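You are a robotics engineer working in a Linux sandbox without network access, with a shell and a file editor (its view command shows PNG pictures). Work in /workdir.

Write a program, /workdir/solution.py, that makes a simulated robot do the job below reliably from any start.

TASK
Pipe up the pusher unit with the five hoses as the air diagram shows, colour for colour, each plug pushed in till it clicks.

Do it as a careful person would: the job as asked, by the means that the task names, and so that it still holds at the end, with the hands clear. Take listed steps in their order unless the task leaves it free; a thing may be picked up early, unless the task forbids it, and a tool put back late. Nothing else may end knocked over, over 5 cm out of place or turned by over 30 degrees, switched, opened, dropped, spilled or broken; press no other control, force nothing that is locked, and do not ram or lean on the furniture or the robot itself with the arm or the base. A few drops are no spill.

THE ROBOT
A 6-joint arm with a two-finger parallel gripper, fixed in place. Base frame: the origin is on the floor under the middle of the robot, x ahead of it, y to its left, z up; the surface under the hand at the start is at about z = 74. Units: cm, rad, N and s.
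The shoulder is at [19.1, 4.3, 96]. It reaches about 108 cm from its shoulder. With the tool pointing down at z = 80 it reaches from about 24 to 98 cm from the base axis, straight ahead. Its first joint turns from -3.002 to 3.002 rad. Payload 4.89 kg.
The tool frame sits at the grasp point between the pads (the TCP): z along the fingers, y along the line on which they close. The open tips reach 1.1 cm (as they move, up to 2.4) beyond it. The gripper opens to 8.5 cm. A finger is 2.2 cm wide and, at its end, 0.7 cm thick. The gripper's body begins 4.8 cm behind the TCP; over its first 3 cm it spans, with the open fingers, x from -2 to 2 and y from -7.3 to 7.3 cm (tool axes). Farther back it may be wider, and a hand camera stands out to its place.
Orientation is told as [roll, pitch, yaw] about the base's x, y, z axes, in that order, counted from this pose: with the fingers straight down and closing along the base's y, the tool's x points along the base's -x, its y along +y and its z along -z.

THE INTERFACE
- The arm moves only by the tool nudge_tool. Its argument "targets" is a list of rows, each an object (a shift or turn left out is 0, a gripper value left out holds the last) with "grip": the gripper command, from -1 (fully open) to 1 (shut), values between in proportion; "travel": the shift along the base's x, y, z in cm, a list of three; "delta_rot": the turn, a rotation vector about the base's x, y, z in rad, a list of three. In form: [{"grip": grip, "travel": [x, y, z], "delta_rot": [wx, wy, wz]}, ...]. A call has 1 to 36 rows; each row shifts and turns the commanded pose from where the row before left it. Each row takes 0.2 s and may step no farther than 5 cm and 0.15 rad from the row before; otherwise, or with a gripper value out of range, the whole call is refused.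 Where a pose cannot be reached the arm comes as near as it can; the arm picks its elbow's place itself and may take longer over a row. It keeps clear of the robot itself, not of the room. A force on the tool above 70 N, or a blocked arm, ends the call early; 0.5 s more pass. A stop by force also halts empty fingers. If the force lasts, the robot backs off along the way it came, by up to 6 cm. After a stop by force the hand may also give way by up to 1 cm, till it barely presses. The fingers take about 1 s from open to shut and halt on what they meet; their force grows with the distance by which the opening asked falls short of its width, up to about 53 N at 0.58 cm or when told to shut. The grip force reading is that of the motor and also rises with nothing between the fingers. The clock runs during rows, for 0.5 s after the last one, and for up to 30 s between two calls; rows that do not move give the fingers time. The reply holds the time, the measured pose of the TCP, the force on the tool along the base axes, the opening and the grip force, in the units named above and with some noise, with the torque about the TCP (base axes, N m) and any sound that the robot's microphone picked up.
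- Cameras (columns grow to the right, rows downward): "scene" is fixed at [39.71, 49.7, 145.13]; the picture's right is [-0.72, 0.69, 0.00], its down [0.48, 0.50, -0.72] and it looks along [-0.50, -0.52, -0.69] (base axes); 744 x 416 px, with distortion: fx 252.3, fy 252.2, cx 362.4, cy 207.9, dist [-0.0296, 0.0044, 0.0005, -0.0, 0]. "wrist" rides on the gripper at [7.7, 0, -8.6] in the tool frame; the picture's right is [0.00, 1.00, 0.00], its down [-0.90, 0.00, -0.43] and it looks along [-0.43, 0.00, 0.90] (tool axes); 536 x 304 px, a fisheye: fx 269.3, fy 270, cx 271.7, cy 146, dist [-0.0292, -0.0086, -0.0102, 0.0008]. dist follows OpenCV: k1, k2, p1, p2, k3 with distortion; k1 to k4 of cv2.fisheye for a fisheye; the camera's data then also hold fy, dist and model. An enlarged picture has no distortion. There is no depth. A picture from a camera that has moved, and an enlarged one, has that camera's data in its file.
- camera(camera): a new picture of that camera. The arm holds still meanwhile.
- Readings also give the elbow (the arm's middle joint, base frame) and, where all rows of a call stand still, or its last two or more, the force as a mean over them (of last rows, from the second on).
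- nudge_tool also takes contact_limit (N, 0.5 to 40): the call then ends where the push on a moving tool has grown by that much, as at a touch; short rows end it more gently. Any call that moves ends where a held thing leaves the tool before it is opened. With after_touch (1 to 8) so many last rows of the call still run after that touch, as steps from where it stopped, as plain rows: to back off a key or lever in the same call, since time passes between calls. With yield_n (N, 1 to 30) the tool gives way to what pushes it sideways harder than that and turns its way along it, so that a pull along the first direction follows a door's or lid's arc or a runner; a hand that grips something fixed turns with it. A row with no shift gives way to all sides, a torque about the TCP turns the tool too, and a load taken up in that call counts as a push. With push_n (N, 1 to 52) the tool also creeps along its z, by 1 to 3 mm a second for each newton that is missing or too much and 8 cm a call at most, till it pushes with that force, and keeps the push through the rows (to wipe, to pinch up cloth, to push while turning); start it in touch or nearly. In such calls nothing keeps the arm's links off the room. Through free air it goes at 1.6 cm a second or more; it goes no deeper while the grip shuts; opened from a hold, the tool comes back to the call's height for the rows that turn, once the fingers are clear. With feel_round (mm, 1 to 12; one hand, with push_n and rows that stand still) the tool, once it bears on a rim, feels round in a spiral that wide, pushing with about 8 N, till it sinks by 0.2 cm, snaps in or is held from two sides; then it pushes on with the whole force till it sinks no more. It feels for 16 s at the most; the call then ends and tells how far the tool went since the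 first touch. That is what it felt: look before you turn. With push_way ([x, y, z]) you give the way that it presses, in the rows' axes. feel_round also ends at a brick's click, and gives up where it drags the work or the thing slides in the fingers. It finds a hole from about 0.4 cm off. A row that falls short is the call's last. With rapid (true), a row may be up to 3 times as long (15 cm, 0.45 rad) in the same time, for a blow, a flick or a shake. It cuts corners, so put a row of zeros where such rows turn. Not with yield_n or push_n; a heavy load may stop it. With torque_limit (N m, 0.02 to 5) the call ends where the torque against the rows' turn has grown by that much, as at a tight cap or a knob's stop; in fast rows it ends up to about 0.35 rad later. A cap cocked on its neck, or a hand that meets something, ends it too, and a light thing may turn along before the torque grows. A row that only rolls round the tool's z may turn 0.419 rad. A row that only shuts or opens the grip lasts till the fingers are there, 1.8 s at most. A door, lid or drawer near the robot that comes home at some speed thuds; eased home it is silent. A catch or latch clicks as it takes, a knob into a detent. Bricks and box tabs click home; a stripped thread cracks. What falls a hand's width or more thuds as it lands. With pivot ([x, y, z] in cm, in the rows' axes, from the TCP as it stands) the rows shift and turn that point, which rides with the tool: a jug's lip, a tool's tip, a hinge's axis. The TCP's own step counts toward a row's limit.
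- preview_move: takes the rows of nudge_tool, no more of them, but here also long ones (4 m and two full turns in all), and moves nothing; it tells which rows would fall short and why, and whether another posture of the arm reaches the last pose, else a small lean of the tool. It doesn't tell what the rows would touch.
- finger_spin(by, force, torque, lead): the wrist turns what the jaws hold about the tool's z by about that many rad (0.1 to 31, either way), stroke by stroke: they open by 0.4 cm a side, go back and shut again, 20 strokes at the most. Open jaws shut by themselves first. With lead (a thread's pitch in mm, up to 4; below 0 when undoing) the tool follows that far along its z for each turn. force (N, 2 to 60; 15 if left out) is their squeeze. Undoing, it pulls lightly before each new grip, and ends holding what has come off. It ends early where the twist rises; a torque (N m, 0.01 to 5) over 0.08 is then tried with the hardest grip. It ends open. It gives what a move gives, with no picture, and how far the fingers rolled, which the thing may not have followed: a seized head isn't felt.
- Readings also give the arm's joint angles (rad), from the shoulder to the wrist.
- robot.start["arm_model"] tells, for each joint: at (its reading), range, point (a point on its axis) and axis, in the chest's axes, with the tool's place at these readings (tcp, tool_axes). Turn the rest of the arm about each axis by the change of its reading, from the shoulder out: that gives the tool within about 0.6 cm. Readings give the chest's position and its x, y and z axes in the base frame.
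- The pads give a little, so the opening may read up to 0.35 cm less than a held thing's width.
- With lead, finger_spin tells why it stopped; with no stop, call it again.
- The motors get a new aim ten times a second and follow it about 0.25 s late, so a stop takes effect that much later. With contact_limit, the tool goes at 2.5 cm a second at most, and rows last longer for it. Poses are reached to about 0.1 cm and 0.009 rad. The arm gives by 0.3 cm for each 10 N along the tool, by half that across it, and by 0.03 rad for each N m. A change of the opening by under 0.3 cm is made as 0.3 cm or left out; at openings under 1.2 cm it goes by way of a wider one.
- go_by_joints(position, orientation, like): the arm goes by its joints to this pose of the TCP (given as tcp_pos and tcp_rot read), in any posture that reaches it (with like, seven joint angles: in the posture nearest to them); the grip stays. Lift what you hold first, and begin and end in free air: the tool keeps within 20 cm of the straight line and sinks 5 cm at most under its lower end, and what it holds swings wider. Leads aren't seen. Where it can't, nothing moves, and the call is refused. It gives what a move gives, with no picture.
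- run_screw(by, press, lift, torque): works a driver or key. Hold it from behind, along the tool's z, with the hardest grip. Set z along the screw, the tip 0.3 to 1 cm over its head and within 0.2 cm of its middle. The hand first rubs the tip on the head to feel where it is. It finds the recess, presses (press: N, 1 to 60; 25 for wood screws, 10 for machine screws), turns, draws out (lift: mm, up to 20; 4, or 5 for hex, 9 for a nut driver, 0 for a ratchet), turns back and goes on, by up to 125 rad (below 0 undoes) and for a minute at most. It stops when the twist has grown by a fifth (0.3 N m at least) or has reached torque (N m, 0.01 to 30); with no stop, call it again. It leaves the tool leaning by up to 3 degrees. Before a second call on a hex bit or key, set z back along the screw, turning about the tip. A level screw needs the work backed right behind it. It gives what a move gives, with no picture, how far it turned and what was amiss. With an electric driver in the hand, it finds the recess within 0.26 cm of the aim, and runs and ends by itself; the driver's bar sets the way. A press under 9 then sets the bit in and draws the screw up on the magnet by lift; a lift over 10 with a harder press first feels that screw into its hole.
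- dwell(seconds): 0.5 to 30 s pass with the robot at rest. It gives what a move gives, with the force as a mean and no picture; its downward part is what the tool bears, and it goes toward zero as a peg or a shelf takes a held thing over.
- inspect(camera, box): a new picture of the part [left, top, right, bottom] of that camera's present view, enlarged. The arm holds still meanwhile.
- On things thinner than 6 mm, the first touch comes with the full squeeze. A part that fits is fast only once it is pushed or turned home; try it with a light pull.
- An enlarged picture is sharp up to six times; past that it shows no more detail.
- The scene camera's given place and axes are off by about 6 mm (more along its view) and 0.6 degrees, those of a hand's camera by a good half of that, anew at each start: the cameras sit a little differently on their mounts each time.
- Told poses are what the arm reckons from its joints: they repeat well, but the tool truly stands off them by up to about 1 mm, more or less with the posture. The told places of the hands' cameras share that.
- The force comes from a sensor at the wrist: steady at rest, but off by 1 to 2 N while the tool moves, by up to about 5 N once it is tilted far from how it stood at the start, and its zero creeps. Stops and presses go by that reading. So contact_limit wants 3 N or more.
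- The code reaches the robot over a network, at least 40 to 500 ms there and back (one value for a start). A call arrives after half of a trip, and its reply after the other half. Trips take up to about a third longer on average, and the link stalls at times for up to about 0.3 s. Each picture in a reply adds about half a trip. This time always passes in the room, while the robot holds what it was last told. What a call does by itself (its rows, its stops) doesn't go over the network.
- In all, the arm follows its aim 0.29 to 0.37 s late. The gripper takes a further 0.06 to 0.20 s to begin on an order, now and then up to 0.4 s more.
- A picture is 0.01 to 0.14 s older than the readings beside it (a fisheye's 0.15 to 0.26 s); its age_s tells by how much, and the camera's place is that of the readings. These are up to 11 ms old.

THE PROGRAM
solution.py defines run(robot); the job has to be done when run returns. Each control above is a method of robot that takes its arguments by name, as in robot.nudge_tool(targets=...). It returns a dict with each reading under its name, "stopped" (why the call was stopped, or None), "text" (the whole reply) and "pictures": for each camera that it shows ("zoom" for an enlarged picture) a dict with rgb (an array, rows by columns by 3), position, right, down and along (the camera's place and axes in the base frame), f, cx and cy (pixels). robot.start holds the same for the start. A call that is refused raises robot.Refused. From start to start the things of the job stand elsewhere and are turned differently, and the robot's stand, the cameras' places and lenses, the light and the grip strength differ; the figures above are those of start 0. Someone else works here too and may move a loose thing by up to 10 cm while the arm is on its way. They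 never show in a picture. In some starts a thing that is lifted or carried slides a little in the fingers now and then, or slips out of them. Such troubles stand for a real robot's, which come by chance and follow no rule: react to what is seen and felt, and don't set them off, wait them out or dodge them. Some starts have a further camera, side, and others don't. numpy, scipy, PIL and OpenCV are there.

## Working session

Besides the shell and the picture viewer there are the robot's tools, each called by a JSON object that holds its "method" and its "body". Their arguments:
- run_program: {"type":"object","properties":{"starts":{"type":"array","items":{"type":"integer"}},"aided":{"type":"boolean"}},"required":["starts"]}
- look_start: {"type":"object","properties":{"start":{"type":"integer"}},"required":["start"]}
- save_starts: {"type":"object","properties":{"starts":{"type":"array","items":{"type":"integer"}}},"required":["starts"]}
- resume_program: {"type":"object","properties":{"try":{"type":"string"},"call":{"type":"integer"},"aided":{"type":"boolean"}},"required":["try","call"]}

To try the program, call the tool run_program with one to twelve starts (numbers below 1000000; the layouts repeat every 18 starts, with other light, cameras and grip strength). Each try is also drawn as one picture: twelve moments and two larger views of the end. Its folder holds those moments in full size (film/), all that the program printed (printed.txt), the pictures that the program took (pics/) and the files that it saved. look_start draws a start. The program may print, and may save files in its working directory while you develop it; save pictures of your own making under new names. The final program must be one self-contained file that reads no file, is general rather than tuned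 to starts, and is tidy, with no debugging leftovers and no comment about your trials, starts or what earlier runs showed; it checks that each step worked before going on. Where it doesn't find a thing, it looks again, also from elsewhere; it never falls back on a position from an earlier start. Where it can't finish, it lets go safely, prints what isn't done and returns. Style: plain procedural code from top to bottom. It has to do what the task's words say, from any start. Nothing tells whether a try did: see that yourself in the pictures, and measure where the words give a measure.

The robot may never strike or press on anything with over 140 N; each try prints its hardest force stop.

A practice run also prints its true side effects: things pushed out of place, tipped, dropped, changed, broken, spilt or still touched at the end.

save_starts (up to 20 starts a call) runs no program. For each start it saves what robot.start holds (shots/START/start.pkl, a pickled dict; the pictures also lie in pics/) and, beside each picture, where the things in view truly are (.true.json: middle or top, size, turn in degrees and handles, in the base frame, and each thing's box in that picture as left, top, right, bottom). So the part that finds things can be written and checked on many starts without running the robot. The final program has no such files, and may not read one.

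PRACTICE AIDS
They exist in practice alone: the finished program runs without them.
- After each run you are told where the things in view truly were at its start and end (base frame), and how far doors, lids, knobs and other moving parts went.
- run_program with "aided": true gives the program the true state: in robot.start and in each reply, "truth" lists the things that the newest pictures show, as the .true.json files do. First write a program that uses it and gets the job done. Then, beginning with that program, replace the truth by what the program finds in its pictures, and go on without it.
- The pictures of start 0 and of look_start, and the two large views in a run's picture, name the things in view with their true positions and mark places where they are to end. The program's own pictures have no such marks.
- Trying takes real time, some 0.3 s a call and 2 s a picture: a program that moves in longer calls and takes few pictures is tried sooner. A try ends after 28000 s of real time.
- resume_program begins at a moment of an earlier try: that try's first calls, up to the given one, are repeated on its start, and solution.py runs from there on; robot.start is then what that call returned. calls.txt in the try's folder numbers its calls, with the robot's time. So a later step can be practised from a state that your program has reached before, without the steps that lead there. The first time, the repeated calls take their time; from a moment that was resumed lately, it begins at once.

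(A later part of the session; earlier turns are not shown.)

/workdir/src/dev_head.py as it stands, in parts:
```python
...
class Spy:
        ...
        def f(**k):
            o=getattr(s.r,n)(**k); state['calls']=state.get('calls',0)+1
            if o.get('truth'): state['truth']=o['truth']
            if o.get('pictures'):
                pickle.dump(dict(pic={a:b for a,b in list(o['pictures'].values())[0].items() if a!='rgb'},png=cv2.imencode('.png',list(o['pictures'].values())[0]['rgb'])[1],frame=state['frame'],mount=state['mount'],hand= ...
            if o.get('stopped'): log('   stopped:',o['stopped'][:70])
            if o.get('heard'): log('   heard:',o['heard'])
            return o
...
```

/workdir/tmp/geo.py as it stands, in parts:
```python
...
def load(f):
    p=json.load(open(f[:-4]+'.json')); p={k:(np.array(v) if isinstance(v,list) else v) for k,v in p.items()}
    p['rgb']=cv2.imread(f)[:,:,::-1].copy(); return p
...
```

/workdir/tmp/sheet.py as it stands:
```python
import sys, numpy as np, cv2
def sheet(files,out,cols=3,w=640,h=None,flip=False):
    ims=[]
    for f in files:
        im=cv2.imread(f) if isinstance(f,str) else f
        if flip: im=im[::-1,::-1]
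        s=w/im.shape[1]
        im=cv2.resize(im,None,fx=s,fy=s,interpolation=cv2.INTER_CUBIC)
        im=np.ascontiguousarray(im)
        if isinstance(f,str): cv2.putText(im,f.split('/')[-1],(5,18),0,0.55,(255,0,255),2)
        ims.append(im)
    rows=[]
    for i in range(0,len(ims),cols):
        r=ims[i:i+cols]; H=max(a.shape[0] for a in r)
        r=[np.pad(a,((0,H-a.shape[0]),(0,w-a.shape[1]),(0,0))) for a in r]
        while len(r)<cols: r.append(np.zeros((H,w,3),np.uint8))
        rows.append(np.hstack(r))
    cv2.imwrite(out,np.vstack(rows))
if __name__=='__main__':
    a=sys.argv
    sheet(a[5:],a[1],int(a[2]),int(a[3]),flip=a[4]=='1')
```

```bash
cd /workdir; cut -c1-220 runs/008_start0/log.txt | head -120
```

```text
[22 37s] frame [62.384, -42.485, 74.048, 0.0, 0.0, -0.782] [-0.147, -0.249, -0.281, -0.001, -0.001, -0.004] ('blue', 'black', 'blue', 'black', 'red', 'green', 'red', 'yellow', 'green', 'yellow')
[28 49s]   option blue [-13.24, 7.69, 0.74, 0.0, 0.08, -1.63] 0.87 False 1.31
[28 49s]   option blue [-10.71, 41.1, 0.74, 0.0, -0.42, 1.66] 0.87 False 1.32
[28 49s]   option black [-18.37, 6.19, 0.74, 0.0, -0.06, -1.47] 0.78 False 2.49
[28 49s]   option black [-21.46, 39.65, 0.74, 0.0, -0.02, 1.6] 0.72 False 2.72
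[28 49s]   option red [-4.25, 19.85, 0.74, 0.0, -0.08, 1.57] 0.89 False 1.44
[28 49s]   option red [-2.07, -13.41, 0.74, 0.0, 0.2, -1.33] 0.77 False 22.8
[28 49s]   option green [-16.91, -35.47, 0.74, 0.0, -0.01, -1.47] 0.9 False 1.85
[28 49s]   option green [-20.05, -2.14, 0.74, 0.0, -0.11, 1.69] 0.9 False 1.86
[28 49s]   option yellow [-8.2, -29.01, 0.74, 0.0, 0.14, -1.84] 0.91 True 2.75
[28 49s]   option yellow [-6.86, -24.21, 0.74, 0.0, -0.73, -2.33] 0.81 True 3.51
[28 49s] NEXT blue port 2 side -1
[32 56s] close blue [-13.256, 7.665, 0.665, -0.105, -0.027, -1.652] clutter [np.float64(0.0), np.float64(0.0)] [[-10.79, 41.12, 0.65, 0.0, 85.79], [-13.24, 7.69, 0.65, 0.0, 85.79]]
[34 61s] third [-13.265, 7.644, 0.721, -0.126, -0.005, -1.649] 0.976 [0.8769999742507935]
[37 68s] grasp [-13.229, 8.103, 2.606, 0.0, -0.005, -1.649] short 0.056 expected [0.452, -0.026, -1.944, -0.124, 0.004, -0.002]
[38 69s] width 1.48
[40 71s] held [0.441, 0.084, -1.937, 0.056, 0.006, -0.005] 0.894 expected [0.452, -0.0, -1.944, -0.0, 0.004, -0.0]
[46 82s] held [0.463, 0.018, -1.964, 0.196, -0.001, -0.005] 0.862 expected [0.441, 0.084, -1.937, 0.0, 0.006, -0.005]
[47 82s] port 2 [0.025, 0.02, -0.061]
[51 89s]    push -0.26 [0.0, 0.0, 0.0] [-0.26, 0.01, 0.03]
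[52 90s]    push -0.04 [0.1, -0.1, -0.4] [-0.04, 0.01, 0.02]
[53 92s]    push 0.15 [-0.0, -0.2, 0.1] [0.15, 0.0, 0.04]
[54 93s]    push 0.29 [-2.1, -0.5, 1.0] [0.29, 0.02, 0.05]
[55 94s]    push 0.37 [-5.0, -0.9, 1.1] [0.37, 0.02, 0.03]
[56 95s]    push 0.45 [-8.3, -1.3, 2.1] [0.45, 0.01, 0.05]
[57 96s]    push 0.68 [-8.5, -0.8, 3.1] [0.68, 0.01, 0.03]
[58 97s]    push 0.72 [-10.8, -1.7, 1.6] [0.72, 0.01, 0.03]
[59 98s]    push 0.81 [-16.2, -2.6, 2.7] [0.81, 0.01, 0.06]
[60 100s]    push 0.89 [-19.4, -0.7, 3.1] [0.89, 0.01, 0.04]
[61 101s]    push 1.13 [-16.5, 0.1, 2.1] [1.13, 0.02, 0.02]
[62 101s]    heard: snap
[62 102s]    push 1.28 [-17.5, -0.4, -0.0] [1.28, 0.02, 0.02]
[64 104s]    eased 1.32 [-1.6, 1.9, -2.6]
[68 110s]   free end [([-19.78, 37.71, 0.74, 0.0, 0.03, 1.74], 0.88), ([-1.84, 14.3, 0.74, 0.0, -0.04, 2.92], 0.53)] [[-19.78, 37.69, 0.75, 0.0, -79.21], [-1.05, 15.14, 4.45, -1.0, -1.21]]
[68 110s] NEXT blue port 0 side 1
[72 116s] close blue [-19.757, 37.696, 0.665, 0.349, -0.026, 1.756] clutter [np.float64(0.42), np.float64(0.48)] [[-19.78, 37.69, 0.75, 0.0, -79.21], [-1.05, 15.14, 4.45, -1.0, -1.21]]
[74 122s] third [-19.793, 37.705, 0.806, 0.316, -0.04, 1.76] 0.74 [0.8460000157356262]
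[77 126s]    stopped: stopped in row 6: the force on the tool changed by as much as was aske
[78 129s] grasp [-19.692, 37.173, 3.091, 0.0, -0.04, 1.76] short 0.541 expected [0.473, 0.015, -2.845, 0.316, -0.003, 0.0]
[78 129s] SETBACK the fingers do not get down beside the blue plug
[82 137s]   free end [([-19.8, 37.72, 0.74, 0.0, 0.07, 1.72], 0.88), ([-2.36, 13.92, 0.74, 0.0, 0.66, -2.79], 0.55)] [[-19.78, 37.69, 0.75, 0.0, -79.21], [-1.05, 15.14, 4.45, -1.0, -1.21]]
[82 137s] NEXT blue port 0 side 1
[86 143s] close blue [-19.785, 37.677, 0.714, -0.381, -0.02, 1.756] clutter [np.float64(0.45), np.float64(0.46)] [[-19.78, 37.69, 0.75, 0.0, -79.21], [-1.05, 15.14, 4.45, -1.0, -1.21]]
[88 148s] third [-19.821, 37.669, 0.836, -0.357, -0.021, 1.754] 0.908 [0.8820000290870667]
[91 152s]    stopped: stopped in row 6: the force on the tool changed by as much as was aske
[92 155s] grasp [-19.731, 37.181, 3.072, 0.0, -0.021, 1.754] short 0.57 expected [0.47, 0.013, -2.817, -0.359, 0.002, 0.0]
[92 155s] SETBACK the fingers do not get down beside the blue plug
[96 164s]   free end [([-19.76, 37.7, 0.74, 0.0, 0.08, 1.72], 0.88), ([-1.88, 14.34, 0.74, 0.0, 0.0, 2.91], 0.53)] [[-19.78, 37.69, 0.75, 0.0, -79.21], [-1.05, 15.14, 4.45, -1.0, -1.21]]
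[96 164s] NEXT blue port 0 side 1
[100 169s] close blue [-19.749, 37.68, 0.659, -0.435, -0.014, 1.755] clutter [np.float64(0.4), np.float64(0.43)] [[-19.78, 37.69, 0.75, 0.0, -79.21], [-1.05, 15.14, 4.45, -1.0, -1.21]]
[102 175s] third [-19.802, 37.673, 0.827, -0.558, -0.024, 1.758] 0.811 [0.8479999899864197]
[105 179s]    stopped: stopped in row 6: the force on the tool changed by as much as was aske
[106 182s] grasp [-19.708, 37.177, 3.076, 0.0, -0.024, 1.758] short 0.567 expected [0.483, 0.015, -2.829, -0.563, 0.004, 0.003]
[106 182s] SETBACK the fingers do not get down beside the blue plug
[110 190s]   free end [([-19.77, 37.71, 0.74, 0.0, -0.2, 1.8], 0.88), ([-2.3, 13.87, 0.74, 0.0, 0.34, -2.95], 0.55)] [[-19.78, 37.69, 0.75, 0.0, -79.21], [-1.05, 15.14, 4.45, -1.0, -1.21]]
[110 190s] NEXT blue port 0 side 1
[114 196s] close blue [-19.77, 37.694, 0.741, -0.009, -0.044, 1.761] clutter [np.float64(0.43), np.float64(0.48)] [[-19.78, 37.69, 0.75, 0.0, -79.21], [-1.05, 15.14, 4.45, -1.0, -1.21]]
[116 201s] third [-19.8, 37.699, 0.85, -0.051, -0.037, 1.759] 0.79 [0.8820000290870667]
[119 206s]    stopped: stopped in row 6: the force on the tool changed by as much as was aske
[120 209s] grasp [-19.7, 37.176, 3.089, 0.0, -0.037, 1.759] short 0.575 expected [0.487, -0.076, -2.833, -0.048, 0.002, -0.004]
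[120 209s] SETBACK the fingers do not get down beside the blue plug
[124 217s]   free end [([-19.8, 37.67, 0.74, 0.0, 0.04, 1.74], 0.88), ([-1.88, 14.34, 0.74, 0.0, -0.05, 2.92], 0.53)] [[-19.78, 37.69, 0.75, 0.0, -79.21], [-1.05, 15.14, 4.45, -1.0, -1.21]]
[124 217s] NEXT blue port 0 side 1
[128 223s] close blue [-19.771, 37.678, 0.695, -0.367, -0.026, 1.757] clutter [np.float64(0.4), np.float64(0.43)] [[-19.78, 37.69, 0.75, 0.0, -79.21], [-1.05, 15.14, 4.45, -1.0, -1.21]]
[130 228s] third [-19.799, 37.684, 0.805, -0.401, -0.037, 1.76] 0.766 [0.878000020980835]
[133 232s]    stopped: stopped in row 6: the force on the tool changed by as much as was aske
[134 236s] grasp [-19.698, 37.158, 3.089, 0.0, -0.037, 1.76] short 0.532 expected [0.438, -0.047, -2.835, -0.401, 0.001, -0.003]
[134 236s] SETBACK the fingers do not get down beside the blue plug
[137 242s]   free end [([-19.77, 37.68, 0.74, 0.0, 0.06, 1.73], 0.88), ([-1.96, 14.35, 0.74, 0.0, 0.06, 2.91], 0.52)] [[-19.78, 37.69, 0.75, 0.0, -80.21], [-1.05, 15.14, 4.45, -1.0, -1.21]]
[137 242s] NEXT blue port 0 side 1
[141 248s] close blue [-19.773, 37.676, 0.733, -0.005, -0.034, 1.756] clutter [np.float64(0.45), np.float64(0.48)] [[-19.78, 37.69, 0.75, 0.0, -80.21], [-1.05, 15.14, 4.45, -1.0, -1.21]]
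[143 253s] third [-19.787, 37.679, 0.782, -0.029, -0.044, 1.758] 0.782 [0.9160000085830688]
[146 257s]    stopped: stopped in row 6: the force on the tool changed by as much as was aske
[147 260s] grasp [-19.684, 37.136, 3.095, 0.0, -0.044, 1.758] short 0.555 expected [0.41, 0.058, -2.89, -0.027, 0.0, 0.0]
[147 260s] SETBACK the fingers do not get down beside the blue plug
[153 272s] END 1 setbacks 6
```

```bash
cd /workdir; python3 tmp/dv.py 008_start0 23 76 4 380
```

```text
(no output)
```

View /workdir/tmp/s.png

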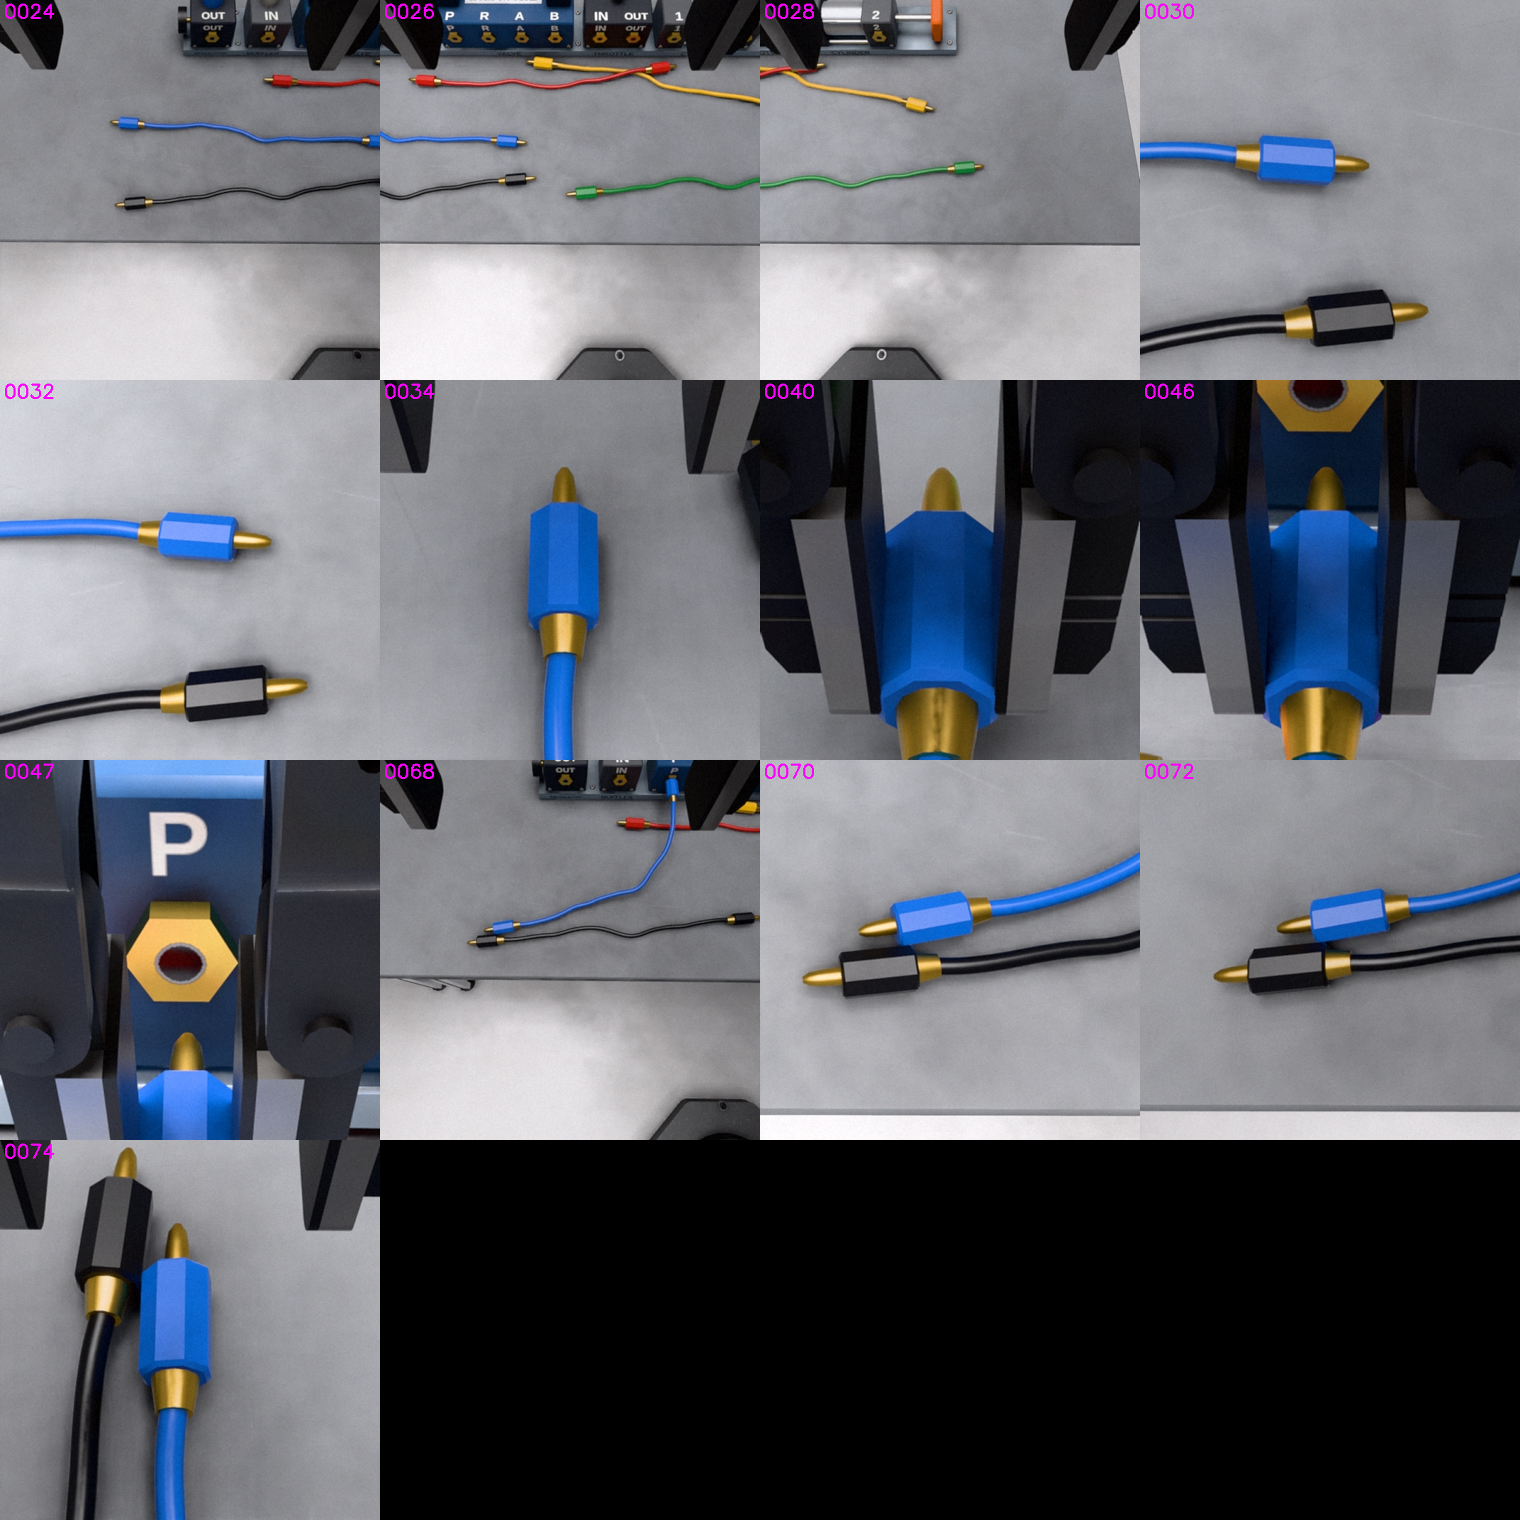

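```bash
cd /workdir; python3 - <<'E'
import pickle,glob,numpy as np
for s in sorted(glob.glob('shots/*/start.pkl'),key=lambda f:int(f.split('/')[1])):
    d=pickle.load(open(s,'rb'))
    if s.split('/')[1]=='0': print(d['arm_model'])
    p=np.array(d['tcp_pos']); j=d['joint angles']
    m=d['arm_model']; 
    print(s.split('/')[1],p,d['tcp_rot'],j[0],j[-1],round(np.hypot(*p[:2])*np.sin(np.arctan2(p[1],p[0])-j[0]),1))
E
head -30 runs/008_start0/calls.txt | cut -c1-150 | tail -5
```

```text
{'at': [-1.25524, -0.15673, 0.0, 1.96594, 1.80921, 1.57097, -1.25629], 'range': [[-2.96706, 2.96706], [-1.65806, 1.95477], [0.0, 0.0], [0.03491, 2.86234], [-1.15192, 4.76475], [-2.96706, 2.96706], [-3.05433, 3.05433]], 'point': [[6.0, 0.0, 0.0], [19.12, 4.28, 0.0], [19.12, 4.28, 0.0], [4.61, 6.52, 41.98], [16.43, -29.69, 32.72], [28.5, -25.75, 32.72], [31.6, -35.25, 22.72]], 'axis': [[0.0, 0.0, 1.0], [0.9506, 0.3103, 0.0], [0.0, 0.0, 0.0], [0.9506, 0.3103, 0.0], [-0.9506, -0.3103, 0.0], [-0.3103, 0.9506, 0.0002], [-0.0003, 0.0001, -1.0]], 'slides': [False, False, False, False, False, False, False], 'tcp': [31.6, -35.25, 8.51], 'tool_axes': [[-1.0, -0.001, 0.0003], [-0.001, 1.0, 0.0001], [-0.0003, 0.0001, -1.0]]}
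0 [ 31.6  -35.24 104.52] [0.0, 0.0, 0.002] -1.255 -1.257 19.1
1 [ 43.76 -41.57 106.58] [-0.001, 0.0, 0.002] -1.075 -1.077 18.7
2 [ 29.66 -49.78 111.94] [0.0, 0.0, 0.0] -1.374 -1.374 19.4
3 [ 11.69 -42.41 105.96] [0.0, 0.0, 0.0] -1.756 -1.756 19.3
4 [ 45.43 -11.57 105.81] [-0.002, 0.0, 0.002] -0.616 -0.618 16.8
5 [ 47.29 -39.24 105.52] [0.0, 0.0, 0.0] -0.997 -0.997 18.4
6 [ 22.67 -47.69 108.7 ] [-0.002, 0.0, 0.0] -1.503 -1.503 19.4
7 [ 57.8  -10.47 107.01] [0.0, 0.001, 0.0] -0.456 -0.456 16.1
8 [ 55.15   9.93 104.91] [0.0, 0.0, 0.001] -0.072 -0.072 13.9
9 [ 24.51 -57.88 109.7 ] [-0.002, 0.0, 0.0] -1.484 -1.484 19.4
10 [ 56.56 -26.23 109.63] [-0.002, 0.0, 0.0] -0.716 -0.717 17.3
11 [ 54.59 -12.84 109.88] [-0.002, -0.002, -0.002] -0.529 -0.527 16.5
12 [ 41.51 -38.55 103.22] [-0.002, 0.0, 0.002] -1.086 -1.086 18.8
13 [  9.28 -45.33 103.33] [0.0, 0.0, 0.0] -1.798 -1.798 19.3
14 [ 54.08 -24.88 102.73] [-0.002, -0.002, 0.002] -0.728 -0.728 17.4
15 [ 50.28 -18.51 106.26] [-0.001, 0.002, 0.0] -0.677 -0.679 17.1
16 [ 59.57   7.86 109.12] [0.0, -0.002, 0.0] -0.105 -0.105 14.1
17 [ 53.74 -13.   101.73] [0.0, 0.0, 0.0] -0.541 -0.539 16.5
26 45.4 s inspect
27 48.7 s nudge_tool
28 49.0 s inspect
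29 53.9 s nudge_tool
30 54.2 s inspect
```

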